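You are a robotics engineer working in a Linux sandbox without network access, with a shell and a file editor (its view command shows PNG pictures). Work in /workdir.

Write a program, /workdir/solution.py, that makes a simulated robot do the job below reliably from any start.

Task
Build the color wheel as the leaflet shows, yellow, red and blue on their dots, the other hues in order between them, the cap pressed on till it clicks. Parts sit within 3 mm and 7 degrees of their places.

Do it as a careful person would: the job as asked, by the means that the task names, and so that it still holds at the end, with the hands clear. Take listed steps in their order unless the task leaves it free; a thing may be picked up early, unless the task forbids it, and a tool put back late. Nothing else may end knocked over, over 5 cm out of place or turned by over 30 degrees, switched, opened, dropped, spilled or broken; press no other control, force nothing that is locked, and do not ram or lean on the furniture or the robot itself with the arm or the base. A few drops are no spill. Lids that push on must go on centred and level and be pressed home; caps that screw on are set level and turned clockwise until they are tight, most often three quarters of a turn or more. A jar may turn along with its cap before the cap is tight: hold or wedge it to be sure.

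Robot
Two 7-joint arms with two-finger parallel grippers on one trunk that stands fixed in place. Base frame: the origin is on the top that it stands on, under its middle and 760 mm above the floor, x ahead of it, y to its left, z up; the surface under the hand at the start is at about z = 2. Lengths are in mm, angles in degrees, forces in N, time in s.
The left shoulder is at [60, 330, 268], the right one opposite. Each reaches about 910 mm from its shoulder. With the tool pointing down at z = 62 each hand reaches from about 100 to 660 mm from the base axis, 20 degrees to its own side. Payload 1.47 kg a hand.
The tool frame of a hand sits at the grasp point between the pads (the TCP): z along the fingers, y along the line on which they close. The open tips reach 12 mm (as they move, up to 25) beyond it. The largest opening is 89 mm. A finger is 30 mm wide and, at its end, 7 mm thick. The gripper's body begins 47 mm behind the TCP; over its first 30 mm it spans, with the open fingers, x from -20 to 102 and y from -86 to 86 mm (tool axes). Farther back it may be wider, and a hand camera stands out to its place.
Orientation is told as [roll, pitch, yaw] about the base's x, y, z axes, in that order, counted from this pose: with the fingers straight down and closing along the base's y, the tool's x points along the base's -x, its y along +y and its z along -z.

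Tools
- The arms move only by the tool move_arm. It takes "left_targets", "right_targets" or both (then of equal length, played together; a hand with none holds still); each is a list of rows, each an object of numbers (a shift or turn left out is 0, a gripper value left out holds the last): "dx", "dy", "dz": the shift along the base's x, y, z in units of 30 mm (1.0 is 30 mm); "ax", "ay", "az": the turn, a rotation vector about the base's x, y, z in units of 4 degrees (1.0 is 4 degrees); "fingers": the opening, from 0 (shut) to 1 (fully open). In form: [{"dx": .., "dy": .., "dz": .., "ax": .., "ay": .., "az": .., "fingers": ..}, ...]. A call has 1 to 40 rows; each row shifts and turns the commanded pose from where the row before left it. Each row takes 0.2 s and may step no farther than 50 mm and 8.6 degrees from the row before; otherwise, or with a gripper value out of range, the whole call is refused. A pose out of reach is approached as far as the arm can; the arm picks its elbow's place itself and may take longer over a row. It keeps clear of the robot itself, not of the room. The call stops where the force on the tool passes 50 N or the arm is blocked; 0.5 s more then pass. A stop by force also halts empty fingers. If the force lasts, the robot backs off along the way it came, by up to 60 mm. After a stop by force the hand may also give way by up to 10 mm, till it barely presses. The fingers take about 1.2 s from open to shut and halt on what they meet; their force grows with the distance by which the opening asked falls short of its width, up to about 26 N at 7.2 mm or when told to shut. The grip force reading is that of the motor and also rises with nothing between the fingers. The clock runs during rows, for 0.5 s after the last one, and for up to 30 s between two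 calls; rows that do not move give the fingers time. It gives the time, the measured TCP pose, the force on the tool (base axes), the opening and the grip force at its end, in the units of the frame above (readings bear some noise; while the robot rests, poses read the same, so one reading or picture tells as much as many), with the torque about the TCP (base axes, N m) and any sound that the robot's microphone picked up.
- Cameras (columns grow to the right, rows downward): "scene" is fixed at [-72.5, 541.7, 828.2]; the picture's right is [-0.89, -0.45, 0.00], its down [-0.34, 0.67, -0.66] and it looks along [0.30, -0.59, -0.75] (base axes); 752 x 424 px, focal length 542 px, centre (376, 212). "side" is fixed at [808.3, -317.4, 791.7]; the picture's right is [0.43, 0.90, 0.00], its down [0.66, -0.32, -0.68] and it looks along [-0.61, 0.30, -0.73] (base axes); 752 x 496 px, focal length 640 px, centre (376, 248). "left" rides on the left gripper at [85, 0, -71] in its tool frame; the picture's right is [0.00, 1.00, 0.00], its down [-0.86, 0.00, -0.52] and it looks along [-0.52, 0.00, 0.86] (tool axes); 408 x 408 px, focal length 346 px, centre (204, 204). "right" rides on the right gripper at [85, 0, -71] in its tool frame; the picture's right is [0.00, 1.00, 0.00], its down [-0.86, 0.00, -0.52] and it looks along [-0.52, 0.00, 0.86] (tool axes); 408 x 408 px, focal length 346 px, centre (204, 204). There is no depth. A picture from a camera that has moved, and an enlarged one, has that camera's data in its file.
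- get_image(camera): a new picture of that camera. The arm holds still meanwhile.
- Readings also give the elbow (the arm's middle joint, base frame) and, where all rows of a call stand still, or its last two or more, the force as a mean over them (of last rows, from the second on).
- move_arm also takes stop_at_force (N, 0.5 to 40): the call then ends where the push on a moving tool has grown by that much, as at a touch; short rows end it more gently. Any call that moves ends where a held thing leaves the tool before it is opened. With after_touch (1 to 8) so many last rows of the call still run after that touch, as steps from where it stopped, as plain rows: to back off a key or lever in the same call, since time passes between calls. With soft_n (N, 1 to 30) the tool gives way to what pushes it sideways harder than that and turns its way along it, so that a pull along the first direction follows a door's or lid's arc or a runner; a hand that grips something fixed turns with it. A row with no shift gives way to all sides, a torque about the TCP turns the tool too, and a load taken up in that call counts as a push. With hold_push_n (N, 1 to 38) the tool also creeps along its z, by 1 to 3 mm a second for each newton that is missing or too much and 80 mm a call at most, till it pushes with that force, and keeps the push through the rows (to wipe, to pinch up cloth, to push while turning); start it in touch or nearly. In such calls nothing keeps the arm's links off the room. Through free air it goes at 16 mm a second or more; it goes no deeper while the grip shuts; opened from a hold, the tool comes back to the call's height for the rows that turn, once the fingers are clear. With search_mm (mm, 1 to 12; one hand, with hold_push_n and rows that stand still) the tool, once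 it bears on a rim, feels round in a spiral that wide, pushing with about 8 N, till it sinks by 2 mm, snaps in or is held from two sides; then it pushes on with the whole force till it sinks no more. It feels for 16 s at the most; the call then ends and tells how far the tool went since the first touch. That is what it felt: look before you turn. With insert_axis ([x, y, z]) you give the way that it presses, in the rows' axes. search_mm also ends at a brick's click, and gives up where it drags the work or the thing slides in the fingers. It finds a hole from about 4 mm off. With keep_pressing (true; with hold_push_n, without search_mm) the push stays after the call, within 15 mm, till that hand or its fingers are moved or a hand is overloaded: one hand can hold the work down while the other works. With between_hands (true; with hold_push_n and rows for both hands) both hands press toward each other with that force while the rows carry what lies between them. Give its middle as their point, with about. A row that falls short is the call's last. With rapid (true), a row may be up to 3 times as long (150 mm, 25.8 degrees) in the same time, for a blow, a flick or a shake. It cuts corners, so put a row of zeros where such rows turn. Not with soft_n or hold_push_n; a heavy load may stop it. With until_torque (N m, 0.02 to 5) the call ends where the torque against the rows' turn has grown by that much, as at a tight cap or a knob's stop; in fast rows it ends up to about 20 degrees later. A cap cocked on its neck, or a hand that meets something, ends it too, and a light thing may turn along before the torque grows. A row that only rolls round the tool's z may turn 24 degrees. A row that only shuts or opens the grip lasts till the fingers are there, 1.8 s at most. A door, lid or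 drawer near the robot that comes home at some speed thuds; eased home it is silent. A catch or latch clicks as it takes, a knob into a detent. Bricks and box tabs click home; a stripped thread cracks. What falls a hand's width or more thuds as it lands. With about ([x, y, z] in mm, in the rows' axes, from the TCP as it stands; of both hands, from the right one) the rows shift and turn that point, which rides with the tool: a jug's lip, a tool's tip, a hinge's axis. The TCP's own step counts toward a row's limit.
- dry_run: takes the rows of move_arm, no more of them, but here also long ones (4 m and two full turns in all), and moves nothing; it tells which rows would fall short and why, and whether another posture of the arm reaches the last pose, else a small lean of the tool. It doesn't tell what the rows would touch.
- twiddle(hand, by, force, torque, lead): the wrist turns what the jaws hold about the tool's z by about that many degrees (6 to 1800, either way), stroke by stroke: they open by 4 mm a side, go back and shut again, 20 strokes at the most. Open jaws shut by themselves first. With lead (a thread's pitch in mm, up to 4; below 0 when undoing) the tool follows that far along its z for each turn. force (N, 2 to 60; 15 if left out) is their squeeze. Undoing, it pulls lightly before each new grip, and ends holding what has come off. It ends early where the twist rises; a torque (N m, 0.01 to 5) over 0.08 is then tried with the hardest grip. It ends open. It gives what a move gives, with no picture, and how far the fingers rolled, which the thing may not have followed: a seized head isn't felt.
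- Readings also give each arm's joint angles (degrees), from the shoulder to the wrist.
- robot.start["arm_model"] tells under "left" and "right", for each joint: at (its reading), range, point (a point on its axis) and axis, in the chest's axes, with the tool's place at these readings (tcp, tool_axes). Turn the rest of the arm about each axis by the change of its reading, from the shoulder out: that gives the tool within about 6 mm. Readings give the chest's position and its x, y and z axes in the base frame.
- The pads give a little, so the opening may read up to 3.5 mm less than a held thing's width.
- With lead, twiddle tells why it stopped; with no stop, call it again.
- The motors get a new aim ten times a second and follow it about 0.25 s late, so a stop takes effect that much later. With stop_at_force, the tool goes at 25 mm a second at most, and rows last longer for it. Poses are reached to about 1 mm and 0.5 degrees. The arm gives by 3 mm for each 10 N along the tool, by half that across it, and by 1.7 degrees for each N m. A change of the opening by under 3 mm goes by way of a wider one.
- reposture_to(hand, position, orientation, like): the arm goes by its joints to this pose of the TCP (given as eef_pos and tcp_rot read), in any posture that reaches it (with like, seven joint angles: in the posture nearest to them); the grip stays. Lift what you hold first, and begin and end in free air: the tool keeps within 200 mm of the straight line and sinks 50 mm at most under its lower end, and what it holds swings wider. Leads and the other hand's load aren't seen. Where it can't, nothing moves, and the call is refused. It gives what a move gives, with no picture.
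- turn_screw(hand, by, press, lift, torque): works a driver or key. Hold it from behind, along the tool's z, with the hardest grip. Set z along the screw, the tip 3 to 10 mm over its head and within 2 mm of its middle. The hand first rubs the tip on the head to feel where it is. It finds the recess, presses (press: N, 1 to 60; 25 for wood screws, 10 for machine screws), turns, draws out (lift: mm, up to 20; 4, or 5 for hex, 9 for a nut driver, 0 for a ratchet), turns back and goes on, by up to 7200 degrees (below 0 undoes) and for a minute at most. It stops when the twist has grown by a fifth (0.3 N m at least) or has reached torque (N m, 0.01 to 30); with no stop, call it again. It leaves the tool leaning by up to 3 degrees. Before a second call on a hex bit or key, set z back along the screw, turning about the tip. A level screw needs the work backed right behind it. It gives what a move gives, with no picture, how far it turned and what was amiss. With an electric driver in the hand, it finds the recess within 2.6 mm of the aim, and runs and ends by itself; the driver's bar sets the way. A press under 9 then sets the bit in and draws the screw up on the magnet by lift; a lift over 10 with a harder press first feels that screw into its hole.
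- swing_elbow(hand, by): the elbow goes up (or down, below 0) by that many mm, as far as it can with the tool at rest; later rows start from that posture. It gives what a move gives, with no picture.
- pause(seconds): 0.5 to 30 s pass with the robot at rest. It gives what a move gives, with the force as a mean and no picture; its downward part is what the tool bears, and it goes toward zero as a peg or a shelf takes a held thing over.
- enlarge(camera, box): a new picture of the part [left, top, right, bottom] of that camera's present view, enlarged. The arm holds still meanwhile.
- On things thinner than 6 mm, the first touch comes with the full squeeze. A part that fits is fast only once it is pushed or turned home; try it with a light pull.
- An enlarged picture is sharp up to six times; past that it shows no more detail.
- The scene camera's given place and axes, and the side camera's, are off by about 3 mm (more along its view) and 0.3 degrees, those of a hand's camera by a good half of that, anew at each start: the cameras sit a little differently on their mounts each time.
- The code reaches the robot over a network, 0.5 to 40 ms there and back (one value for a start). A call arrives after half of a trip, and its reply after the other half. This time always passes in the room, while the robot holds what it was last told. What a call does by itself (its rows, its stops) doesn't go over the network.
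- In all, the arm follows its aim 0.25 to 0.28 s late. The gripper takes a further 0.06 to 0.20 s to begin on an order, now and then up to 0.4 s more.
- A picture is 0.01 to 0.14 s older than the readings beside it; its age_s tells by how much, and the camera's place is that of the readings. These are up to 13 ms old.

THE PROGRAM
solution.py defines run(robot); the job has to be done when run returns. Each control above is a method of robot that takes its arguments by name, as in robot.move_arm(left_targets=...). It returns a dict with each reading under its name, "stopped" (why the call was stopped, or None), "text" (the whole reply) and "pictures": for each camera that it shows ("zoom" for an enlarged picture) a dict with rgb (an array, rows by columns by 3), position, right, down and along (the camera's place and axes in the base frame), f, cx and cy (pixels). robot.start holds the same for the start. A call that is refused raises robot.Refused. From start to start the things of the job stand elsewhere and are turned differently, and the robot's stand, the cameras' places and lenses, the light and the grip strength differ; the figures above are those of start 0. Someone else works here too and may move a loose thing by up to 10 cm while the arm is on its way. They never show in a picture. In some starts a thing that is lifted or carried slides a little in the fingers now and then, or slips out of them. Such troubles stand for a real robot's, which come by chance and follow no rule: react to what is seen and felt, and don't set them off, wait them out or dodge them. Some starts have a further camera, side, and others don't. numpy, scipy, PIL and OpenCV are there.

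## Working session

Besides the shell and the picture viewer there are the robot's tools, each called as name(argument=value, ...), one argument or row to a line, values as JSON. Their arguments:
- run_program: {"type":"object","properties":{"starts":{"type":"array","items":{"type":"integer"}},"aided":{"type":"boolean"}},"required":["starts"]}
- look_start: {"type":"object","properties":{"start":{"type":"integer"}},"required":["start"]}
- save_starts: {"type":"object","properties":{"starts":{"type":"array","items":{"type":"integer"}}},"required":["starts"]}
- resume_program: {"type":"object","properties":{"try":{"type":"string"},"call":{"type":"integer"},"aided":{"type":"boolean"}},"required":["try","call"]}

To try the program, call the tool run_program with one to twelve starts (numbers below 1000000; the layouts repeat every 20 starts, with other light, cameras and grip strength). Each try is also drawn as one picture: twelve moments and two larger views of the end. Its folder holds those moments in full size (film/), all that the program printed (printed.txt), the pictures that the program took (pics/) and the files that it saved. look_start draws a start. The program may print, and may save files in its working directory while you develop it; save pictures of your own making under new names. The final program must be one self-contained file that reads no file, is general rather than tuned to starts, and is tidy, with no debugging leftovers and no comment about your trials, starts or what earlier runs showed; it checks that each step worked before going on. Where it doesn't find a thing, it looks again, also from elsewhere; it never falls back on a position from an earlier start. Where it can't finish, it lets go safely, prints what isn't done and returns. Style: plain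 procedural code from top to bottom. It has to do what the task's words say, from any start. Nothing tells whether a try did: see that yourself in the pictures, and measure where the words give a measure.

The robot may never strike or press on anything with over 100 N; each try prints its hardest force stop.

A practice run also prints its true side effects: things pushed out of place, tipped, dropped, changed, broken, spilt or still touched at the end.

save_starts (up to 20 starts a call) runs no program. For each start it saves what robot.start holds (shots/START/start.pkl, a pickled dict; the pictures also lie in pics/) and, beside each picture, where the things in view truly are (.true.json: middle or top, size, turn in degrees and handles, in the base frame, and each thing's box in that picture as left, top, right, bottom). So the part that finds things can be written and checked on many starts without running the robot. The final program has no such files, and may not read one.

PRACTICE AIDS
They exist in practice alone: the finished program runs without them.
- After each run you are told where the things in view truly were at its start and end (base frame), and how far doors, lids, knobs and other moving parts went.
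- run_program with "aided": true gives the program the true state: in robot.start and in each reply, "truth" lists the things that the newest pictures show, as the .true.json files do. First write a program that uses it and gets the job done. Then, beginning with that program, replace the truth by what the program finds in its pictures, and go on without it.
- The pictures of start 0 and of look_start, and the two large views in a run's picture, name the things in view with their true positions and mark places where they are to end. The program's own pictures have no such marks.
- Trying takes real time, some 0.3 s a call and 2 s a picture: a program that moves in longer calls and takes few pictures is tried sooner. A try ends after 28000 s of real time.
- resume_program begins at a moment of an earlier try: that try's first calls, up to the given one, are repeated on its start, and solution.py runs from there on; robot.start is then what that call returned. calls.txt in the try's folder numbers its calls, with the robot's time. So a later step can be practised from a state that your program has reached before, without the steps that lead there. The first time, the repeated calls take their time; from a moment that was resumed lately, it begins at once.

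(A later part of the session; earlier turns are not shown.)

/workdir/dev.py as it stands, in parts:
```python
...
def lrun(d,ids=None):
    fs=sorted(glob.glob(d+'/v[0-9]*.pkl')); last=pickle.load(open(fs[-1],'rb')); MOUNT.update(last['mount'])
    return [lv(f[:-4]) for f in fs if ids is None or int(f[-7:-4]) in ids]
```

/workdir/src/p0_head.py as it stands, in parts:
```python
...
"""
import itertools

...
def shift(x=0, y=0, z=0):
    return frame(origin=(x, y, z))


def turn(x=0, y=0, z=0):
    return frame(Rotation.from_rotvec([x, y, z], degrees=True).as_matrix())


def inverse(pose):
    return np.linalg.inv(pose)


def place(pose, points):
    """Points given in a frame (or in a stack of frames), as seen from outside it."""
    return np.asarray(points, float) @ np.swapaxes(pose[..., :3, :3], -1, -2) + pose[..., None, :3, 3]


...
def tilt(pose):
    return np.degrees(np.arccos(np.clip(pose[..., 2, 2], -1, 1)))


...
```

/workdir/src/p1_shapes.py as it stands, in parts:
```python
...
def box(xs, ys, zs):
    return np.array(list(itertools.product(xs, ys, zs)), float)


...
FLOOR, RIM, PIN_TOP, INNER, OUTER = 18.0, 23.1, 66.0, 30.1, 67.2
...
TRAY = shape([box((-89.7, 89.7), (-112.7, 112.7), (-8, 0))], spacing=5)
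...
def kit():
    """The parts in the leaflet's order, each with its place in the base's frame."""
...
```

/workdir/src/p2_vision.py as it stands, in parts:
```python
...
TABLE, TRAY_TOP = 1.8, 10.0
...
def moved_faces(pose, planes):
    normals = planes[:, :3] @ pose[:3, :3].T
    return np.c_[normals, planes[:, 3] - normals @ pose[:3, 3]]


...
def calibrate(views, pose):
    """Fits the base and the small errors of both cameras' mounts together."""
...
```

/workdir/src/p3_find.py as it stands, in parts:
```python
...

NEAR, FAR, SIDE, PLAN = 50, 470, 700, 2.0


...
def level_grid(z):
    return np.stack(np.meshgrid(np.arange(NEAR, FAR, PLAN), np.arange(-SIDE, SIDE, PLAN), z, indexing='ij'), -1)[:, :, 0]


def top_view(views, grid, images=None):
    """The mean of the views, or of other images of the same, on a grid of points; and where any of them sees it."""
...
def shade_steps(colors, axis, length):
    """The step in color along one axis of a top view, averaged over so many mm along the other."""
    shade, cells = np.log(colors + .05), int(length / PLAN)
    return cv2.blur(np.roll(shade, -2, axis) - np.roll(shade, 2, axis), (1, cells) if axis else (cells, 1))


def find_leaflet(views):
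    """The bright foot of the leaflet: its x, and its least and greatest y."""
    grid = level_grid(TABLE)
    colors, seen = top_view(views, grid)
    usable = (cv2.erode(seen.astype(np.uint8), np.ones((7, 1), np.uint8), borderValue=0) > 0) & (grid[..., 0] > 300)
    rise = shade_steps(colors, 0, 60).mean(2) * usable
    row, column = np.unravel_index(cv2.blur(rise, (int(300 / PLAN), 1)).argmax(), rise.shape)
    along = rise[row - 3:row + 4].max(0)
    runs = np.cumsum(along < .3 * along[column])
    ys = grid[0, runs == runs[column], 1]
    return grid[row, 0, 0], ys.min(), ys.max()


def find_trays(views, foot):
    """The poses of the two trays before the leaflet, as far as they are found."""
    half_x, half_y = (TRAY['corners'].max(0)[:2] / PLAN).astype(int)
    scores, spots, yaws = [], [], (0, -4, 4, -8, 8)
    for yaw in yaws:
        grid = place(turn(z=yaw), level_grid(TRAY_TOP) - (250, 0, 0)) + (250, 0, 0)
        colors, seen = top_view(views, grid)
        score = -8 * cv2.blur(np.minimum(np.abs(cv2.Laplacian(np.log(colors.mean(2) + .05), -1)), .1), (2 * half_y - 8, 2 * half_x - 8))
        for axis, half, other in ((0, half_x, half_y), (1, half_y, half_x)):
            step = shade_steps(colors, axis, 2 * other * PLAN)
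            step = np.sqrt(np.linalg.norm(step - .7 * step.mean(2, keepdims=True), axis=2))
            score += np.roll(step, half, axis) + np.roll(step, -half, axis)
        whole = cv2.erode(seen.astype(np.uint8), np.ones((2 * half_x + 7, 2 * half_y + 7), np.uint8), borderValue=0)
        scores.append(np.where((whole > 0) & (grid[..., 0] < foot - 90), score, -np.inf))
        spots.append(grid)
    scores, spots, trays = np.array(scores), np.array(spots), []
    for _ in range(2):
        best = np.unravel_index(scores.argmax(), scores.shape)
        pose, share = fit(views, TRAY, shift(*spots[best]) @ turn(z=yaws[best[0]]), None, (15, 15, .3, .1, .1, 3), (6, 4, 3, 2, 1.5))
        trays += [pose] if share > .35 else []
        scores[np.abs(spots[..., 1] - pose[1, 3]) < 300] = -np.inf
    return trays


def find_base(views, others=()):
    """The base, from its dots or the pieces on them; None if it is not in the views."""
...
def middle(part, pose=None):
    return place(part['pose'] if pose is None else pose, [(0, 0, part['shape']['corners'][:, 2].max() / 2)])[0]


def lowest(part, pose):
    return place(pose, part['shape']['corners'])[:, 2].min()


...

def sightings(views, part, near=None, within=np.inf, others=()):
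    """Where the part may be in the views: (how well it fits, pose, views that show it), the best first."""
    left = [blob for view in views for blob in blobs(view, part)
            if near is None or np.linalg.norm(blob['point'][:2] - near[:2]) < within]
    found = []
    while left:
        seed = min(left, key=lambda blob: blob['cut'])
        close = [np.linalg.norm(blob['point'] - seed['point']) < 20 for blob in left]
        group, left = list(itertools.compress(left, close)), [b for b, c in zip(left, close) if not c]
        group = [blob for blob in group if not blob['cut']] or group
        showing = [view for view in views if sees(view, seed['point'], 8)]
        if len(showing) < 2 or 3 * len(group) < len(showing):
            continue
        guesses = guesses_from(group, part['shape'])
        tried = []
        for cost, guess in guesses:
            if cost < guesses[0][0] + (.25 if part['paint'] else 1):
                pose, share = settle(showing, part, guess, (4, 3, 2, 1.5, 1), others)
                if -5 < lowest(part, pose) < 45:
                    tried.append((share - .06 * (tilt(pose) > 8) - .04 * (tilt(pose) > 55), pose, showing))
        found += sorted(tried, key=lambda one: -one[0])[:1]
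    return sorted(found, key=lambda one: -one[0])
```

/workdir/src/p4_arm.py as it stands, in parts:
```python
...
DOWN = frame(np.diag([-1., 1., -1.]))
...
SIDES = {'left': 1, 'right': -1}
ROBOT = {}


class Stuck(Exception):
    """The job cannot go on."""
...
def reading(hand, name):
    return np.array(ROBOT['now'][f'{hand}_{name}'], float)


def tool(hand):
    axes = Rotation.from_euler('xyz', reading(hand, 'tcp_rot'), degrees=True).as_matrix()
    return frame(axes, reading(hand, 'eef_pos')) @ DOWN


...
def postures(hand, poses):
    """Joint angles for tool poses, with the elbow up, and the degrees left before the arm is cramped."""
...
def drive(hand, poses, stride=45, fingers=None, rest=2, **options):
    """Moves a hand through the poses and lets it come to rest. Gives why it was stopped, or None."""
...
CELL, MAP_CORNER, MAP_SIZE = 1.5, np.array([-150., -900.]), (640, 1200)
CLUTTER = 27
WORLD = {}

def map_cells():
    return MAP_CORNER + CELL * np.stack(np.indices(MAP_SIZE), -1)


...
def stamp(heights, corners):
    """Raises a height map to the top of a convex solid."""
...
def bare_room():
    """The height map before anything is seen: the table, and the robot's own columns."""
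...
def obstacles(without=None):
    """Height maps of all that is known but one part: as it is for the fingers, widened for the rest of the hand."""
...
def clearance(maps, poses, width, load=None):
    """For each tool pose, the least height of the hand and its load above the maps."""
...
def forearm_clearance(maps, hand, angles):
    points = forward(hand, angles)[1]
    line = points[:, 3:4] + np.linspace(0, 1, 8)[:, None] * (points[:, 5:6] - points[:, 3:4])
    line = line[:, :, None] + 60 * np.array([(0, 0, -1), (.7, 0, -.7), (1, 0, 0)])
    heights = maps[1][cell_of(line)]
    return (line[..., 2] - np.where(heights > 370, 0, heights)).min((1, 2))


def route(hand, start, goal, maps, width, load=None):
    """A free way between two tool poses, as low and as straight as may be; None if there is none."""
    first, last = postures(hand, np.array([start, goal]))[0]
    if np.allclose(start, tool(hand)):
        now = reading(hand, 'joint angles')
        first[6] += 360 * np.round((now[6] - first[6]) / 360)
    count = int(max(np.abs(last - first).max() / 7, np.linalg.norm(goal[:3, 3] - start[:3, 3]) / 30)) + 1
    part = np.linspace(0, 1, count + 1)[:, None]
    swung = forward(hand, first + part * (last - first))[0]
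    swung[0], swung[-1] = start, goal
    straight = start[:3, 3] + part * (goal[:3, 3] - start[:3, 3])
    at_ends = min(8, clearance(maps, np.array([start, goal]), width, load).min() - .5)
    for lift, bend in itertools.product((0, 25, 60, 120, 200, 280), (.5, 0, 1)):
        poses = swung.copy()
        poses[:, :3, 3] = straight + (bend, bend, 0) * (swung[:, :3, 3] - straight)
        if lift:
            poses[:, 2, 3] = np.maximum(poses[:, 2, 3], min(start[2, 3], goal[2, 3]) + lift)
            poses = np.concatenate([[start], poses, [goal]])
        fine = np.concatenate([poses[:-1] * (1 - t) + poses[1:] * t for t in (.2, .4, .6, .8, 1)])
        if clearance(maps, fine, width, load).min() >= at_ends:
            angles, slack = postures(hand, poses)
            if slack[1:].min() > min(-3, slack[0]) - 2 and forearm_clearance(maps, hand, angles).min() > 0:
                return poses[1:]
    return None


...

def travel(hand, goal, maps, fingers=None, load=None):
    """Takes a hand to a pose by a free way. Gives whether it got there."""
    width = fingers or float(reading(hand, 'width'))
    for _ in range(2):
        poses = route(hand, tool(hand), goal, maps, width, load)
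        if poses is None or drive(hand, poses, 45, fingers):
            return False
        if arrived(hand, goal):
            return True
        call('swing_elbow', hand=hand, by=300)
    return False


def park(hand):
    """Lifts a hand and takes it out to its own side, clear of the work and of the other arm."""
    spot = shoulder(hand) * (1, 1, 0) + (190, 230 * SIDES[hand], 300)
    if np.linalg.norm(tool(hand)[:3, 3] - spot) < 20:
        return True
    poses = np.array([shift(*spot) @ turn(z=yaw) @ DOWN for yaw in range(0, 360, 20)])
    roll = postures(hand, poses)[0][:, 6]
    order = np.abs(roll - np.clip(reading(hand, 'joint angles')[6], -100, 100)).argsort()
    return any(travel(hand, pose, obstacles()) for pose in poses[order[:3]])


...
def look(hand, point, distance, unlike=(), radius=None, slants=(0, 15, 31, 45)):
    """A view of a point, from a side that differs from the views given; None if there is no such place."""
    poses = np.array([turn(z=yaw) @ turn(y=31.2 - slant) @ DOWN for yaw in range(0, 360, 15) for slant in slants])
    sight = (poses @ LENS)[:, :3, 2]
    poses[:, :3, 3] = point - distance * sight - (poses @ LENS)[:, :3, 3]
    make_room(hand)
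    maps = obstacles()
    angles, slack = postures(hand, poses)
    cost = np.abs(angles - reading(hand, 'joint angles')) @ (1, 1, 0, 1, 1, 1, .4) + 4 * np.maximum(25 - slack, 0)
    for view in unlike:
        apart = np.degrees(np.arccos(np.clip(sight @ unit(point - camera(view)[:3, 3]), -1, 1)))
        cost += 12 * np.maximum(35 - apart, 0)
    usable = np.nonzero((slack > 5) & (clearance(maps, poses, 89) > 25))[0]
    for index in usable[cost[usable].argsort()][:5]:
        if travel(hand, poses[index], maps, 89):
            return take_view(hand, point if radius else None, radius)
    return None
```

```bash
cd /workdir && python - <<'E'
s=open('src/p3_find.py').read()
a=s.index('def find_leaflet'); b=s.index('def find_trays')
s=s[:a]+'''def find_leaflet(views):
    """The middle of the leaflet's bright foot."""
    grid = level_grid(TABLE)
    colors, seen = top_view(views, grid)
    usable = (cv2.erode(seen.astype(np.uint8), np.ones((7, 1), np.uint8), borderValue=0) > 0) & (grid[..., 0] > 300)
    rise = np.clip(shade_steps(colors, 0, 20).mean(2), -.5, 1) * usable
    return grid.reshape(-1, 3)[cv2.blur(rise, (int(LEAFLET_WIDTH / PLAN), 3)).argmax()]


'''+s[b:]
s=s.replace("NEAR, FAR, SIDE, PLAN = 50, 470, 700, 2.0","NEAR, FAR, SIDE, PLAN = 50, 470, 700, 2.0\nLEAFLET_WIDTH = 430")
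s=s.replace('''def sightings(views, part, near=None, within=np.inf, others=()):''','''def sightings(views, part, near=None, within=np.inf, others=()):''')
open('src/p3_find.py','w').write(s)

s=open('src/p4_arm.py').read()
s=s.replace('''def route(hand, start, goal, maps, width, load=None):''','''def route(hand, start, goal, maps, width, load=None):''')
s=s.replace('''def travel(hand, goal, maps, fingers=None, load=None):
    """Takes a hand to a pose by a free way. Gives whether it got there."""
    width = fingers or float(reading(hand, 'width'))
    for _ in range(2):
''','''def travel(hand, goal, fingers=None):
    """Takes a hand, with what it holds, to a pose by a free way. Gives whether it got there."""
    part = HELD[hand]
    maps = [np.maximum(heights, LOOSE) for heights in obstacles()]
    load = part and place(part['held'], part['shape']['corners'])
    fingers = None if part else fingers
    width = max(fingers or 0, float(reading(hand, 'width')))
    for _ in range(2):
''')
s=s.replace("return any(travel(hand, pose, obstacles()) for pose in poses[order[:3]])","return any(travel(hand, pose) for pose in poses[order[:3]])")
s=s.replace("if travel(hand, poses[index], maps, 89):","if travel(hand, poses[index], 89):")
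s=s.replace("CLUTTER = 27\n","CLUTTER, LOOSE = 27, 45\n").replace("ROBOT = {}\n","ROBOT = {}\nHELD = {'left': None, 'right': None}\n")
open('src/p4_arm.py','w').write(s)
E
git mv 2>/dev/null; mv src/p5_job.py src/p5_table.py
cat > src/p5_table.py <<'E'
# ---------------------------------------------------------------- getting to know the table

def slope_beyond(foot):
    """The heights to keep above for a leaflet that leans back from this x."""
    return np.clip(1.9 * (map_cells()[..., 0] - foot), 0, 290).astype(np.float32)


def views_of(hand, point, distance, radius=None, slants=((0, 10), (20, 31))):
    """Views of a point from different sides, one for each group of slants."""
    views = []
    for some in slants:
        view = look(hand, np.array(point, float), distance, views, radius, some)
        views += [view] if view else []
    return views


def survey(distance=390, xs=(255,), ys=(460, 265, 70)):
    """Views of the whole table."""
    WORLD['views'] = [view for hand in ('right', 'left') for y in ys for x in xs
                      for view in views_of(hand, (x, y * SIDES[hand], TRAY_TOP), distance)]
    return WORLD['views']


def map_room(views):
    """The height map of all but the kit: the leaflet, the trays, and room for the low things round them."""
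    foot, middle_y, _ = find_leaflet(views)
    WORLD['trays'] = find_trays(views, foot)
    x, y = map_cells().transpose(2, 0, 1)
    room = np.maximum(bare_room(), np.where(np.abs(y - middle_y) < LEAFLET_WIDTH / 2 + 25, slope_beyond(foot - 8), slope_beyond(foot + 70)))
    if len(WORLD['trays']) < 2:
        WORLD['room'] = np.maximum(room, CLUTTER)
        return
    corners = [place(tray, TRAY['corners']) for tray in WORLD['trays']]
    ys = np.concatenate(corners)[:, 1]
    for tray in corners:
        stamp(room, tray)
    WORLD['room'] = np.where((x > foot - 8) | (y < ys.min() - 12) | (y > ys.max() + 12), np.maximum(room, CLUTTER), room)


def hiding(without=None):
    """The faces of the parts that may hide an edge."""
    return [moved_faces(part['pose'], planes) for part in WORLD['parts'] for planes in part['shape']['faces']
            if part is not without and part['pose'] is not None]


def set_base(pose):
    """Takes the base to be at this pose, with the parts that are in it."""
    for part in WORLD['parts']:
        if part['done']:
            part['pose'] = pose @ inverse(WORLD['base']) @ part['pose']
    WORLD['base'] = pose


def study_base(views):
    """Finds the base and looks closely at it with both hands, which also sets their cameras right."""
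    pose = find_base(views)
    if pose is None:
        pose = find_base(survey())
    if pose is None:
        raise Stuck('the base was not found')
    set_base(pose)
    centre = place(pose, [(0, 0, RIM)])[0]
    close = [view for hand in SIDES for view in views_of(hand, centre, 215, None, ((0, 10), (45, 55), (15, 31)))]
    set_base(calibrate(close + views, pose))


def taken(part, pose):
    """Whether another part is known to lie there."""
    return any(other is not part and other['pose'] is not None and np.linalg.norm(middle(other) - middle(part, pose)) < 12
               for other in WORLD['parts'])


def inspect(part, point):
    """Looks closely for a part near a point. Gives how well it fits there, its pose and the views."""
    views = []
    for hand in sorted(SIDES, key=lambda hand: -point[1] * SIDES[hand]):
        if len(views) < 2:
            views += views_of(hand, point, 215, 95 if part['kind'] == 'pointer' else 65, ((0, 15, 31), (31, 45)))
    found = [one for one in sightings(views, part, point, 60) if not taken(part, one[1])]
    return found[0] if found else (0, None, [])


def locate(part):
    """Finds a part: where it was last seen, else where the survey shows it, else in a new and closer survey."""
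    def places():
        if part['pose'] is not None:
            yield part['pose']
        for views in (lambda: WORLD['views'], survey, lambda: survey(270, (170, 310), (540, 420, 300, 180, 60))):
            yield from [pose for _, pose, _ in sightings(views(), part) if not taken(part, pose)][:4]

    for guess in places():
        share, pose, views = inspect(part, middle(part, guess))
        if share > .5:
            part.update(pose=pose, views=views)
            return
    raise Stuck(f"the {part['name']} was not found")


def begin(robot):
    ROBOT.update(link=robot, now=robot.start, arms=robot.start['arm_model'],
                 chest=np.array(robot.start['chest position'], float))
    WORLD.update(base=None, parts=kit(), room=np.maximum(bare_room(), slope_beyond(350)))
    for hand in SIDES:
        drive(hand, [shift(z=max(0, 350 - tool(hand)[2, 3])) @ tool(hand)], rest=0)
    views = survey()
    map_room(views)
    study_base(views)
    for part in WORLD['parts']:
        found = [one for one in sightings(views, part) if not taken(part, one[1])]
        part['pose'] = found[0][1] if found else None


E
cat > src/p6_plan.py <<'E'
# ---------------------------------------------------------------- choosing a grip

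TURNS = np.array([turn(z=angle) for angle in range(0, 360, 15)])
LUCK = np.random.default_rng(0)

# Width of the knob or body, the heights between which it is gripped, the height that the pads must stay above,
# the degrees between the ways to close on it, and the degrees between turns that leave the part alike.
Handle = collections.namedtuple('Handle', 'width low high floor closings alike')
HANDLES = {'center': Handle(12.2, 9, 24.3, 11, 15, 360), 'round tile': Handle(12.2, 9, 24.3, 11, 15, 360),
           'square tile': Handle(11.5, 9, 21.6, 11, 90, 360), 'collar': Handle(16.9, .5, 23.5, -99, 15, 15),
           'pointer': Handle(21.6, .5, 10.5, 2, 180, 180), 'cap': Handle(16, .5, 12, -99, 15, 15)}


def profiles(handle):
    """Tool poses on a part that close along its y, and what each costs for a less sure hold."""
    axis, found = np.linspace((0, 0, handle.low), (0, 0, handle.high), 40), []
    for pitch, aside in itertools.product(range(-180, 180, 15), (0, -6, 6, -11.5, 11.5)):
        fitting = []
        for depth in np.arange(8.5, -3, -1):
            grip = shift(z=(handle.low + handle.high) / 2) @ turn(y=pitch) @ DOWN @ shift(-aside, 0, depth - 25)
            x, _, z = place(inverse(grip), axis).T
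            contact = ((np.abs(x) < 14) & (z < 24)).mean() * (handle.high - handle.low)
            if contact > 5.5 and place(grip, box((-15.5, 15.5), (0,), (0, 25)))[:, 2].min() >= handle.floor:
                fitting.append((grip, 30 / contact + abs(aside) / 20))
        found += fitting[::2] if handle.floor < 0 else fitting[:1]
    return np.array([grip for grip, _ in found]), np.array([cost for _, cost in found])


PROFILES = {kind: profiles(handle) for kind, handle in HANDLES.items()}


def ease(hand, poses, width, maps):
    """What it costs to have the tool at each pose; infinite where it would touch something or be cramped."""
    lean = tilt(poses @ DOWN)
    cost, at = np.full(len(poses), np.inf), np.nonzero(lean < 62)[0]
    gap = np.concatenate([clearance(maps, poses[some], width) for some in np.array_split(at, len(at) // 300 + 1)])
    at, gap = at[gap > 1.2], gap[gap > 1.2]
    if len(at):
        angles, slack = postures(hand, poses[at])
        room = clearance([maps[1], maps[1]], poses[at], width)
        free = (slack > 4) & (forearm_clearance(maps, hand, angles) > 0)
        cost[at[free]] = ((lean[at] / 12) ** 2 + np.maximum(25 - slack, 0) ** 2 / 50 + np.maximum(3 - gap, 0) + 1.5 * (room < 0))[free]
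    return cost


def grip_costs(hand, part, pose, width, maps):
    """The cost of each profile at each turn about the part's axis."""
    grips, step = PROFILES[part['kind']][0], HANDLES[part['kind']].closings // 15
    costs = np.full((len(grips), len(TURNS)), np.inf)
    poses = pose @ TURNS[::step] @ grips[:, None]
    costs[:, ::step] = ease(hand, poses.reshape(-1, 4, 4), width, maps).reshape(len(grips), -1)
    return costs


def alike(part, pose):
    """The poses that a part may be taken to have. A round one is turned to have its y level."""
    if HANDLES[part['kind']].alike == 15:
        pose = pose @ turn(z=np.degrees(np.arctan2(pose[2, 1], pose[2, 0])))
    return [pose, pose @ shift(z=24) @ turn(y=180)] if part['kind'] == 'collar' else [pose]


def best_move(part, start, target, doubt=0):
    """The cheapest way to take a part from one pose to another: cost, hand, the part's pose and the grip."""
    handle, (grips, unsure), maps = HANDLES[part['kind']], PROFILES[part['kind']], obstacles(part)
    moves = [(np.inf,)]
    for hand in SIDES:
        put = grip_costs(hand, part, target, handle.width + 6, maps)
        put = np.min([np.roll(put, k, 1) for k in range(0, len(TURNS), handle.alike // 15)], 0)
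        for pose in alike(part, start) if np.isfinite(put).any() else ():
            costs = grip_costs(hand, part, pose, handle.width + 10, maps) + put + unsure[:, None]
            costs += doubt * (LUCK.random(len(TURNS)) + LUCK.random((len(grips), 1)) + LUCK.random())
            profile, k = np.unravel_index(costs.argmin(), costs.shape)
            moves.append((costs[profile, k], hand, pose, TURNS[k] @ grips[profile]))
    return min(moves, key=lambda move: move[0])


def rests(part):
    """Poses in which a part can be laid on free table near the base: upright first, a round one also on its side."""
    heights = obstacles(part)[0]
    free = cv2.distanceTransform((heights <= TABLE + .1).astype(np.uint8), cv2.DIST_L2, 5) * CELL
    cells, spots = map_cells(), []
    radius = np.linalg.norm(part['shape']['corners'][:, :2], axis=1).max()
    score = np.minimum(free - radius, 45) - .15 * np.linalg.norm(cells - (230, 0), axis=2) - 999 * (cells[..., 0] < 130)
    for _ in range(3):
        spots.append(cells.reshape(-1, 2)[score.argmax()])
        score[np.linalg.norm(cells - spots[-1], axis=2) < 90] = -np.inf
    round_part = HANDLES[part['kind']].alike == 15
    attitudes = [np.eye(4)] + [spin @ turn(y=90) for spin in TURNS[::3]] if round_part else TURNS[::3]
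    return [shift(*(np.r_[spot, 0] - middle(part, attitude) * (1, 1, 0))) @ shift(z=TABLE - lowest(part, attitude)) @ attitude
            for attitude in attitudes for spot in spots]


def plan(part, doubt):
    """A hand, the part's pose, a grip, and where to put the part: how far above its home to let go, or a resting pose."""
    home = WORLD['base'] @ part['home']
    drops = (0, 10, 20) if part['kind'] == 'collar' else (0,)
    moves = [best_move(part, part['pose'], home @ shift(z=drop), doubt) for drop in drops]
    best = np.argmin([move[0] + drop / 4 for move, drop in zip(moves, drops)])
    if np.isfinite(moves[best][0]):
        return *moves[best][1:], None
    for rest in rests(part):
        move = best_move(part, part['pose'], rest, doubt)
        if np.isfinite(move[0]) and np.isfinite(best_move(part, rest, home @ shift(z=drops[-1]))[0]):
            return *move[1:], rest
    raise Stuck(f"no grip was found for the {part['name']}")


E
sed -i 's/^import itertools/import collections\nimport itertools/' src/p0_head.py
cat > t13.py <<'E'
from dev import *
st=pickle.load(open('shots/0/start.pkl','rb'))
ROBOT.update(now=st,arms=st['arm_model'],chest=np.array(st['chest position'],float))
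print({k:len(v[0]) for k,v in PROFILES.items()})
def _p(T): return None if T is None else '%s y%.0f t%.0f'%(T[:3,3].round(1),np.degrees(np.arctan2(T[1,0],T[0,0])),tilt(T))
for s in map(int,sys.argv[1:]):
    V=lrun('runs/012_start%d'%s); WORLD.update(base=V[-1]['p']['base'],parts=kit()); tr={t['name']:t for v in V for t in v['p']['truth']}
    map_room(V[:12]); print('==',s,find_leaflet(V[:12]))
    for part in WORLD['parts']:
        f=[o for o in sightings(V[:12],part) if not taken(part,o[1])]; part['pose']=f[0][1] if f else None; part['sc']=[round(o[0],2) for o in f[:3]]
    for part in WORLD['parts']:
        if part['pose'] is None: print(part['name'],'NONE'); continue
        t=time.time()
        try: hand,pose,grip,rest=plan(part,0)
        except Stuck as e: print(e,_p(part['pose'])); continue
        g=pose@grip; e=(middle(part)-tr[part['name']]['centre']).round(1) if part['name'] in tr else None
        if tilt(g@DOWN)>3 or rest is not None or e is None or np.abs(e).max()>2: print(' ',part['name'],np.array(part['sc']),_p(part['pose']),e,hand,'lean %.0f pitch %.0f'%(tilt(g@DOWN),tilt(grip@DOWN)),_p(rest),'%.1fs'%(time.time()-t))
        part['pose']=WORLD['base']@part['home']
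E
export OMP_NUM_THREADS=1; (python t13.py 14 17 19 > v/o1.txt 2>&1 & python t13.py 2 15 7 12 > v/o2.txt 2>&1; wait); cat v/o1.txt v/o2.txt | cut -c1-170
```

```text
{'center': 25, 'round tile': 25, 'square tile': 19, 'collar': 648, 'pointer': 7, 'cap': 476}
== 14 [ 378.  -180.     1.8]
  blue center piece [0.76] [ 172.2 -304.4    8.6] y-126 t20 [-1.1 -0.8 -0.7] left lean 44 pitch 60 [ 130.5 -196.5    1.8] y0 t0 2.4s
  red center piece [0.84] [ 327.7 -242.5    7.6] y-2 t7 [-0.4 -1.   0. ] left lean 7 pitch 0 None 0.6s
  blue tile [0.68 0.31 0.21] [326.2 165.3  10.5] y170 t0 [ 1.2  0.3 -0. ] left lean 15 pitch 15 None 0.7s
  green tile [0.76] [267.4 110.6   9.6] y180 t0 [ 0.4  0.6 -0.9] left lean 15 pitch 15 None 0.7s
no grip was found for the violet tile [168.1 282.    6.7] y-166 t27
  lime tile [0.57] [267.5 310.7   7. ] y-158 t31 [ 1.5  0.4 -0.5] left lean 21 pitch 15 None 0.2s
  teal tile [0.82 0.2 ] [210.2 166.1   9.7] y10 t0 [ 1.2  1.1 -0.2] right lean 15 pitch 15 None 0.2s
no grip was found for the collar [ 164.6 -450.8   13.9] y-70 t109
  pointer [0.84 0.48 0.46] [ 266.2 -448.9   15.8] y-0 t0 None right lean 15 pitch 15 None 0.3s
  cap [0.75 0.65 0.59] [ 313.3 -408.    10.2] y-99 t0 None right lean 15 pitch 15 None 2.0s
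== 17 [ 376.  -280.     1.8]
  blue center piece [0.84] [ 207.3 -413.4   10.5] y0 t0 [ 0.3 -0.4 -0. ] left lean 15 pitch 15 None 0.6s
  red center piece [0.81] [ 316.8 -435.5   10.8] y-91 t0 [ 0.8 -0.5  0.3] right lean 15 pitch 15 None 0.7s
  yellow center piece [0.65] [ 268.6 -348.     9. ] y3 t9 [ 0.3 -0.   1.4] left lean 9 pitch 0 None 0.6s
  red tile [0.68 0.16 0.04] [185.5 -29.7   5.8] y6 t25 [-0.5  0.1  0.1] left lean 15 pitch 15 None 0.6s
  green tile [0.66] [291.7 -23.4   7.9] y128 t22 [ 1.2 -0.2 -0.5] left lean 8 pitch 15 None 0.7s
  violet tile [0.67] [167.3 181.8   4.5] y166 t24 [ 0.2  0.6 -2.1] right lean 7 pitch 30 None 0.6s
  orange tile [0.79] [209.8 120.6  10.3] y180 t0 [ 0.8  0.6 -0.2] left lean 15 pitch 15 None 0.7s
  magenta tile [0.77] [344.3 125.4   9. ] y-174 t0 [ 2.3  0.4 -0.8] left lean 0 pitch 0 None 0.2s
  vermilion tile [0.76] [333.1 193.6   8.6] y-7 t0 [ 2.1  1.6 -1.2] left lean 0 pitch 0 None 0.2s
no grip was found for the amber tile [360.  -29.8   8.8] y-17 t24
  collar [0.29 0.17 0.14] [ 135.2 -192.8   -0.6] y12 t0 None left lean 0 pitch 0 None 18.2s
  pointer [0.83 0.47 0.44] [ 267.3 -548.7   15.8] y0 t0 None right lean 15 pitch 15 None 0.2s
  cap [0.77 0.53 0.51] [ 305.1 -502.7   10.2] y-50 t0 None right lean 15 pitch 15 None 2.0s
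== 19 [ 376.  -180.     1.8]
  green tile [0.8] [266.2 110.4  10.7] y-180 t0 [-0.8  0.4  0.2] left lean 15 pitch 15 None 0.7s
  orange tile [0.75] [168.7 210.2   7.4] y-25 t24 [-1.5 -0.7  0.7] right lean 10 pitch 15 None 0.6s
  lime tile [0.73] [266.  275.2  11.3] y170 t0 [-1.   0.2  1.4] right lean 15 pitch 15 None 0.2s
  teal tile [0.82] [215.9 142.9  10.4] y-95 t0 [-1.1 -0.1  0.6] left lean 15 pitch 15 None 0.2s
  collar [0.18 0.14 0.14] [ 196.2 -631.8    6.1] y81 t87 None right lean 18 pitch 75 [127.7  39.   10.2] y0 t90 30.3s
  pointer [0.84] [ 269.4 -444.6   16.4] y-0 t0 None right lean 15 pitch 15 None 0.2s
  cap [0.73 0.61 0.53] [ 309.8 -387.7   11.3] y-8 t0 None right lean 15 pitch 15 None 2.5s
{'center': 25, 'round tile': 25, 'square tile': 19, 'collar': 648, 'pointer': 7, 'cap': 476}
== 2 [378.  -76.    1.8]
  yellow center piece [0.56 0.1 ] [ 266.1 -147.8    8. ] y-1 t11 [ 1.   1.5 -0.8] right lean 11 pitch 0 None 0.6s
  violet tile [0.83] [209.7 377.    8.9] y-0 t0 [ 0.7  2.  -1.6] right lean 15 pitch 15 None 0.7s
  orange tile [0.83] [210.  322.2   9.5] y180 t0 [ 1.   2.2 -1. ] right lean 0 pitch 0 None 0.6s
  lime tile [0.74] [268.4 377.1   9.6] y170 t0 [ 1.4  2.1 -0.3] left lean 30 pitch 30 None 0.2s
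  vermilion tile [0.79] [326.4 377.    9.8] y10 t0 [ 1.4  2.  -0. ] right lean 15 pitch 15 None 0.2s
  amber tile [0.64] [357.  176.5   7.9] y90 t25 [1.1 0.8 0. ] left lean 28 pitch 15 None 0.2s
  collar [0.47 0.24 0.23] [ 193.8 -393.9   -1.6] y112 t0 None left lean 15 pitch 15 None 15.6s
  pointer [0.77 0.47 0.47] [ 267.  -347.7   14.2] y-0 t0 None left lean 15 pitch 15 None 0.2s
  cap [0.61 0.55 0.54] [ 294.8 -584.     6.8] y23 t5 None right lean 5 pitch 0 None 2.3s
== 15 [378.  -30.    1.8]
  yellow center piece [0.74] [ 264.4 -162.6   11.2] y-0 t5 [ 0.4 -0.1  0.6] left lean 5 pitch 0 None 0.6s
  red tile [0.78 0.13 0.13] [184.7 225.8   7.1] y31 t25 [ 1.1  1.5 -0.6] right lean 7 pitch 30 None 0.6s
  violet tile [0.81] [190.5 439.8   9.7] y48 t0 [ 1.5  1.8 -0.8] right lean 30 pitch 30 None 0.6s
  orange tile [0.74] [210.5 372.3  10. ] y-180 t0 [ 1.5  2.3 -0.5] right lean 15 pitch 15 None 0.6s
  lime tile [0.68] [260.4 459.    8.9] y135 t26 [ 1.5  2.9 -0.1] left lean 26 pitch 0 None 0.2s
  indigo tile [0.83] [268.7 372.    9.5] y-8 t0 [ 1.7  2.  -0.4] left lean 30 pitch 30 None 0.2s
  magenta tile [0.8] [326.8 371.9  10. ] y-15 t0 [1.8 1.9 0.1] left lean 15 pitch 15 None 0.2s
  vermilion tile [0.73] [326.9 427.   10. ] y10 t0 [1.9 2.  0.2] left lean 15 pitch 15 None 0.2s
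  collar [0.5  0.23 0.23] [ 241.1 -360.3    8.8] y-6 t87 None left lean 12 pitch 75 [168.2 -55.5  10.2] y0 t90 27.8s
  pointer [0.71 0.37 0.34] [ 266.5 -298.    15.5] y-0 t0 None left lean 0 pitch 0 None 0.2s
  cap [0.66 0.54 0.54] [ 347.5 -247.    10.7] y-7 t5 None left lean 5 pitch 0 None 2.0s
== 7 [378.  -76.    1.8]
  blue tile [0.65 0.29 0.22] [324.2 265.4  12.8] y169 t0 [-0.8  0.4  2.3] right lean 0 pitch 0 None 0.6s
  red tile [0.61 0.21 0.18] [172.8 190.2   8.8] y24 t29 [-0.2  0.4  0.8] right lean 29 pitch 0 None 0.6s
  violet tile [0.6] [199.1 395.9  12.6] y84 t0 [-0.9 -1.1  2.1] right lean 15 pitch 15 None 0.6s
  orange tile [0.53] [170.5 329.   10. ] y3 t26 [ 0.1 -1.4  3.3] right lean 21 pitch 45 None 0.5s
  lime tile [0.58] [266.2 374.4  13. ] y168 t0 [-0.8 -0.6  3.2] right lean 15 pitch 15 None 0.2s
  magenta tile [0.61] [324.4 321.4  13.3] y-16 t7 [-1.3  0.2  3.3] right lean 7 pitch 0 None 0.2s
  vermilion tile [0.52] [324.1 374.9  13. ] y8 t0 [-0.9 -0.1  3.2] left lean 15 pitch 15 None 0.2s
  collar [0.69 0.24 0.21] [ 272.3 -305.3   11. ] y-165 t0 None left lean 0 pitch 0 None 23.1s
  pointer [0.85 0.56 0.54] [ 267.1 -347.3   16.8] y0 t0 None left lean 0 pitch 0 None 0.2s
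  cap [0.75 0.68 0.63] [ 307.3 -290.1   10.8] y-62 t0 None left lean 0 pitch 0 None 2.1s
== 12 [378.  -78.    1.8]
  red center piece [0.72] [ 324.5 -151.4    9.3] y10 t10 [-0.  -1.3  0.6] right lean 10 pitch 0 None 0.6s
no grip was found for the violet tile [169.9 376.1   7.5] y-85 t23
  lime tile [0.79] [267.4 374.4  10.7] y170 t0 [ 0.4 -0.6  0.8] right lean 15 pitch 15 None 0.2s
  vermilion tile [0.71] [325.3 374.2  11. ] y10 t0 [ 0.3 -0.8  1.2] left lean 15 pitch 15 None 0.2s
  collar [0.65 0.33 0.24] [ 186.6 -293.3   11. ] y113 t0 None left lean 0 pitch 0 None 18.9s
  pointer [0.77 0.54 0.5 ] [ 265.4 -348.8   16.9] y-0 t0 None left lean 0 pitch 0 None 0.2s
  cap [0.62 0.61 0.6 ] [ 298.  -587.     7.1] y153 t43 None right lean 11 pitch 45 None 1.8s
```

```bash
cd /workdir && cat > t14.py <<'E'
from dev import *
st=pickle.load(open('shots/0/start.pkl','rb'))
ROBOT.update(now=st,arms=st['arm_model'],chest=np.array(st['chest position'],float))
def _p(T): return None if T is None else '%s y%.0f t%.0f'%(T[:3,3].round(1),np.degrees(np.arctan2(T[1,0],T[0,0])),tilt(T))
def world(s):
    f='v/w%d.pkl'%s
    if not os.path.exists(f):
        V=lrun('runs/012_start%d'%s); WORLD.update(base=V[-1]['p']['base'],parts=kit()); map_room(V[:12])
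        for part in WORLD['parts']:
            fo=[o for o in sightings(V[:12],part) if not taken(part,o[1])]; part['pose']=fo[0][1] if fo else None
        pickle.dump((WORLD['base'],WORLD['room'],WORLD['trays'],[p['pose'] for p in WORLD['parts']]),open(f,'wb'))
    b,r,t,P=pickle.load(open(f,'rb')); WORLD.update(base=b,room=r,trays=t,parts=kit())
    for p,q in zip(WORLD['parts'],P): p['pose']=q
def upto(name):
    for p in WORLD['parts']:
        if p['name']==name: return p
        p['pose']=WORLD['base']@p['home']
def diag(part,pose,n=4):
    h=HANDLES[part['kind']]; maps=obstacles(part); G=(TURNS[::h.closings//15][None]@PROFILES[part['kind']][0][:,None]).reshape(-1,4,4); P=pose@G
    k=tilt(P@DOWN)<62; P,G=P[k],G[k]; gap=clearance(maps,P,h.width+10)
    for hand in SIDES:
        q,sl=postures(hand,P); fc=forearm_clearance(maps,hand,q)
        print('  ',hand,len(P),'gap',(gap>1.2).sum(),'slack',(sl>4).sum(),'both',((gap>1.2)&(sl>4)).sum(),'all',((gap>1.2)&(sl>4)&(fc>0)).sum())
        for i in np.argsort(-np.minimum(gap,sl/2))[:n]: print('      lean %.0f pitch %.0f gap %.1f slack %.0f fore %.0f'%(tilt(P[i]@DOWN),tilt(G[i]@DOWN),gap[i],sl[i],fc[i]),q[i].round(),'z',P[i][:3,2].round(1),'x',P[i][:3,0].round(1))
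if __name__=='__main__':
    print([ (j, r) for j,r in enumerate(st['arm_model']['left']['range'])]); print(np.array(st['arm_model']['left']['point']).round())
    for s,name in ((14,'blue center piece'),(14,'violet tile'),(12,'violet tile'),(17,'amber tile')):
        world(s); p=upto(name); print(s,name,_p(p['pose']),p['pose'][:3,2]); diag(p,p['pose'],3)
E
OMP_NUM_THREADS=1 python t14.py | cut -c1-170
```

```text
[(0, [-175.0, 175.0]), (1, [-116.0, 118.0]), (2, [-175.0, 175.0]), (3, [-3.0, 181.0]), (4, [-175.0, 175.0]), (5, [-95.0, 178.0]), (6, [-175.0, 175.0])]
[[ 60. 330.   0.]
 [ 60. 330.   0.]
 [-11. 517. 214.]
 [ 32. 502. 241.]
 [323. 310. 284.]
 [323. 310. 284.]
 [382. 262. 187.]]
14 blue center piece [ 172.2 -304.4    8.6] y-126 t20 [-0.34 -0.03  0.94]
   left 484 gap 19 slack 330 both 11 all 11
      lean 25 pitch 45 gap 17.4 slack 36 fore 224 [73. 49.  0. 76. 28. 62. 65.] z [-0.4 -0.1 -0.9] x [ 0.9  0.1 -0.4]
      lean 40 pitch 60 gap 17.0 slack 28 fore 191 [  68.   56.    0.   68.   40.   73. -124.] z [-0.6 -0.1 -0.8] x [-0.8 -0.1  0.6]
      lean 41 pitch 60 gap 13.5 slack 28 fore 196 [  69.   45.    0.   88.   52.   55. -127.] z [-0.6 -0.3 -0.8] x [-0.7 -0.2  0.6]
   right 484 gap 19 slack 19 both 5 all 5
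      lean 41 pitch 60 gap 7.5 slack 10 fore 214 [ -2. -10.   0. 166.   8.  64.  -2.] z [-0.6  0.1 -0.8] x [ 0.8 -0.  -0.6]
      lean 44 pitch 60 gap 2.6 slack 12 fore 216 [ 33.  -7.   0. 164. -10.  66.  10.] z [-0.5 -0.5 -0.7] x [ 0.7  0.3 -0.7]
      lean 43 pitch 60 gap 2.2 slack 9 fore 209 [-14.  -9.   0. 167.  14.  65.  -6.] z [-0.6  0.4 -0.7] x [ 0.7 -0.2 -0.7]
14 violet tile [168.1 282.    6.7] y-166 t27 [-0.43 -0.12  0.89]
   left 476 gap 17 slack 18 both 2 all 2
      lean 35 pitch 60 gap 12.5 slack 7 fore 222 [ 18. -16.   0. 169.   6.  61.  17.] z [-0.6  0.1 -0.8] x [ 0.8  0.1 -0.6]
      lean 38 pitch 45 gap 8.0 slack 5 fore 210 [ 55. -15.   0. 171. -15.  61.  30.] z [-0.1  0.6 -0.8] x [ 0.8 -0.4 -0.5]
      lean 33 pitch 60 gap 5.5 slack 3 fore 206 [  6. -21.   0. 173.  12.  60.  11.] z [-0.5 -0.1 -0.8] x [ 0.8  0.2 -0.5]
   right 476 gap 17 slack 340 both 8 all 8
      lean 20 pitch 45 gap 13.0 slack 34 fore 205 [75. 40.  0. 93. 27. 49. 55.] z [-0.3  0.1 -0.9] x [ 0.9  0.  -0.3]
      lean 35 pitch 60 gap 12.5 slack 41 fore 202 [69. 47.  0. 83. 39. 64. 45.] z [-0.6  0.1 -0.8] x [ 0.8  0.1 -0.6]
      lean 35 pitch 60 gap 12.5 slack 20 fore 202 [  69.   47.    0.   83.   39.   64. -135.] z [-0.6  0.1 -0.8] x [-0.8 -0.1  0.6]
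12 violet tile [169.9 376.1   7.5] y-85 t23 [-0.39  0.    0.92]
   left 482 gap 10 slack 16 both 2 all 2
      lean 37 pitch 60 gap 7.9 slack 9 fore 197 [-16. -13.   0. 167.  -5.  62.  -7.] z [-0.6 -0.1 -0.8] x [ 0.8  0.  -0.6]
      lean 37 pitch 60 gap 3.9 slack 6 fore 209 [ -4. -15.   0. 170. -12.  62.  -2.] z [-0.6  0.1 -0.8] x [ 0.8 -0.1 -0.6]
      lean 34 pitch 45 gap 6.3 slack 2 fore 205 [-52. -22.   0. 174.  15.  60. -20.] z [-0.1 -0.5 -0.8] x [ 0.7  0.5 -0.5]
   right 482 gap 10 slack 228 both 1 all 1
      lean 23 pitch 45 gap 15.1 slack 12 fore 199 [75. 63.  0. 52. 25. 66. 73.] z [-0.4  0.1 -0.9] x [ 0.9 -0.1 -0.4]
      lean 37 pitch 60 gap 3.9 slack 1 fore 187 [70. 71.  0. 41. 38. 76. 66.] z [-0.6  0.1 -0.8] x [ 0.8 -0.1 -0.6]
      lean 54 pitch 75 gap -8.8 slack 24 fore 147 [  67.   61.    0.   66.   63.   64. -131.] z [-0.7  0.4 -0.6] x [-0.6  0.1  0.8]
17 amber tile [360.  -29.8   8.8] y-17 t24 [ 0.39 -0.11  0.92]
   left 54 gap 3 slack 38 both 0 all 0
      lean 36 pitch 60 gap 4.3 slack 1 fore 205 [ 51.  13.   0. 139. -99.  20. -51.] z [ 0.6 -0.2 -0.8] x [-0.8  0.2 -0.6]
      lean 36 pitch 60 gap 4.3 slack 1 fore 205 [ 51.  13.   0. 139. -99.  20. 129.] z [ 0.6 -0.2 -0.8] x [ 0.8 -0.2  0.6]
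      lean 21 pitch 45 gap -7.7 slack -1 fore 203 [  48.   14.    0.  139.  -50.   14. -101.] z [ 0.3 -0.1 -0.9] x [-0.9  0.3 -0.4]
   right 54 gap 3 slack 53 both 3 all 3
      lean 36 pitch 60 gap 4.3 slack 22 fore 217 [ 56.  11.   0. 141. -68.  38. 133.] z [ 0.6 -0.2 -0.8] x [ 0.8 -0.2  0.6]
      lean 36 pitch 60 gap 4.3 slack 23 fore 217 [ 56.  11.   0. 141. -68.  38. -47.] z [ 0.6 -0.2 -0.8] x [-0.8  0.2 -0.6]
      lean 51 pitch 75 gap 16.8 slack 6 fore 182 [ 66.  16.   0. 140. -78.  52. 149.] z [ 0.7 -0.2 -0.6] x [ 0.6 -0.2  0.8]
```

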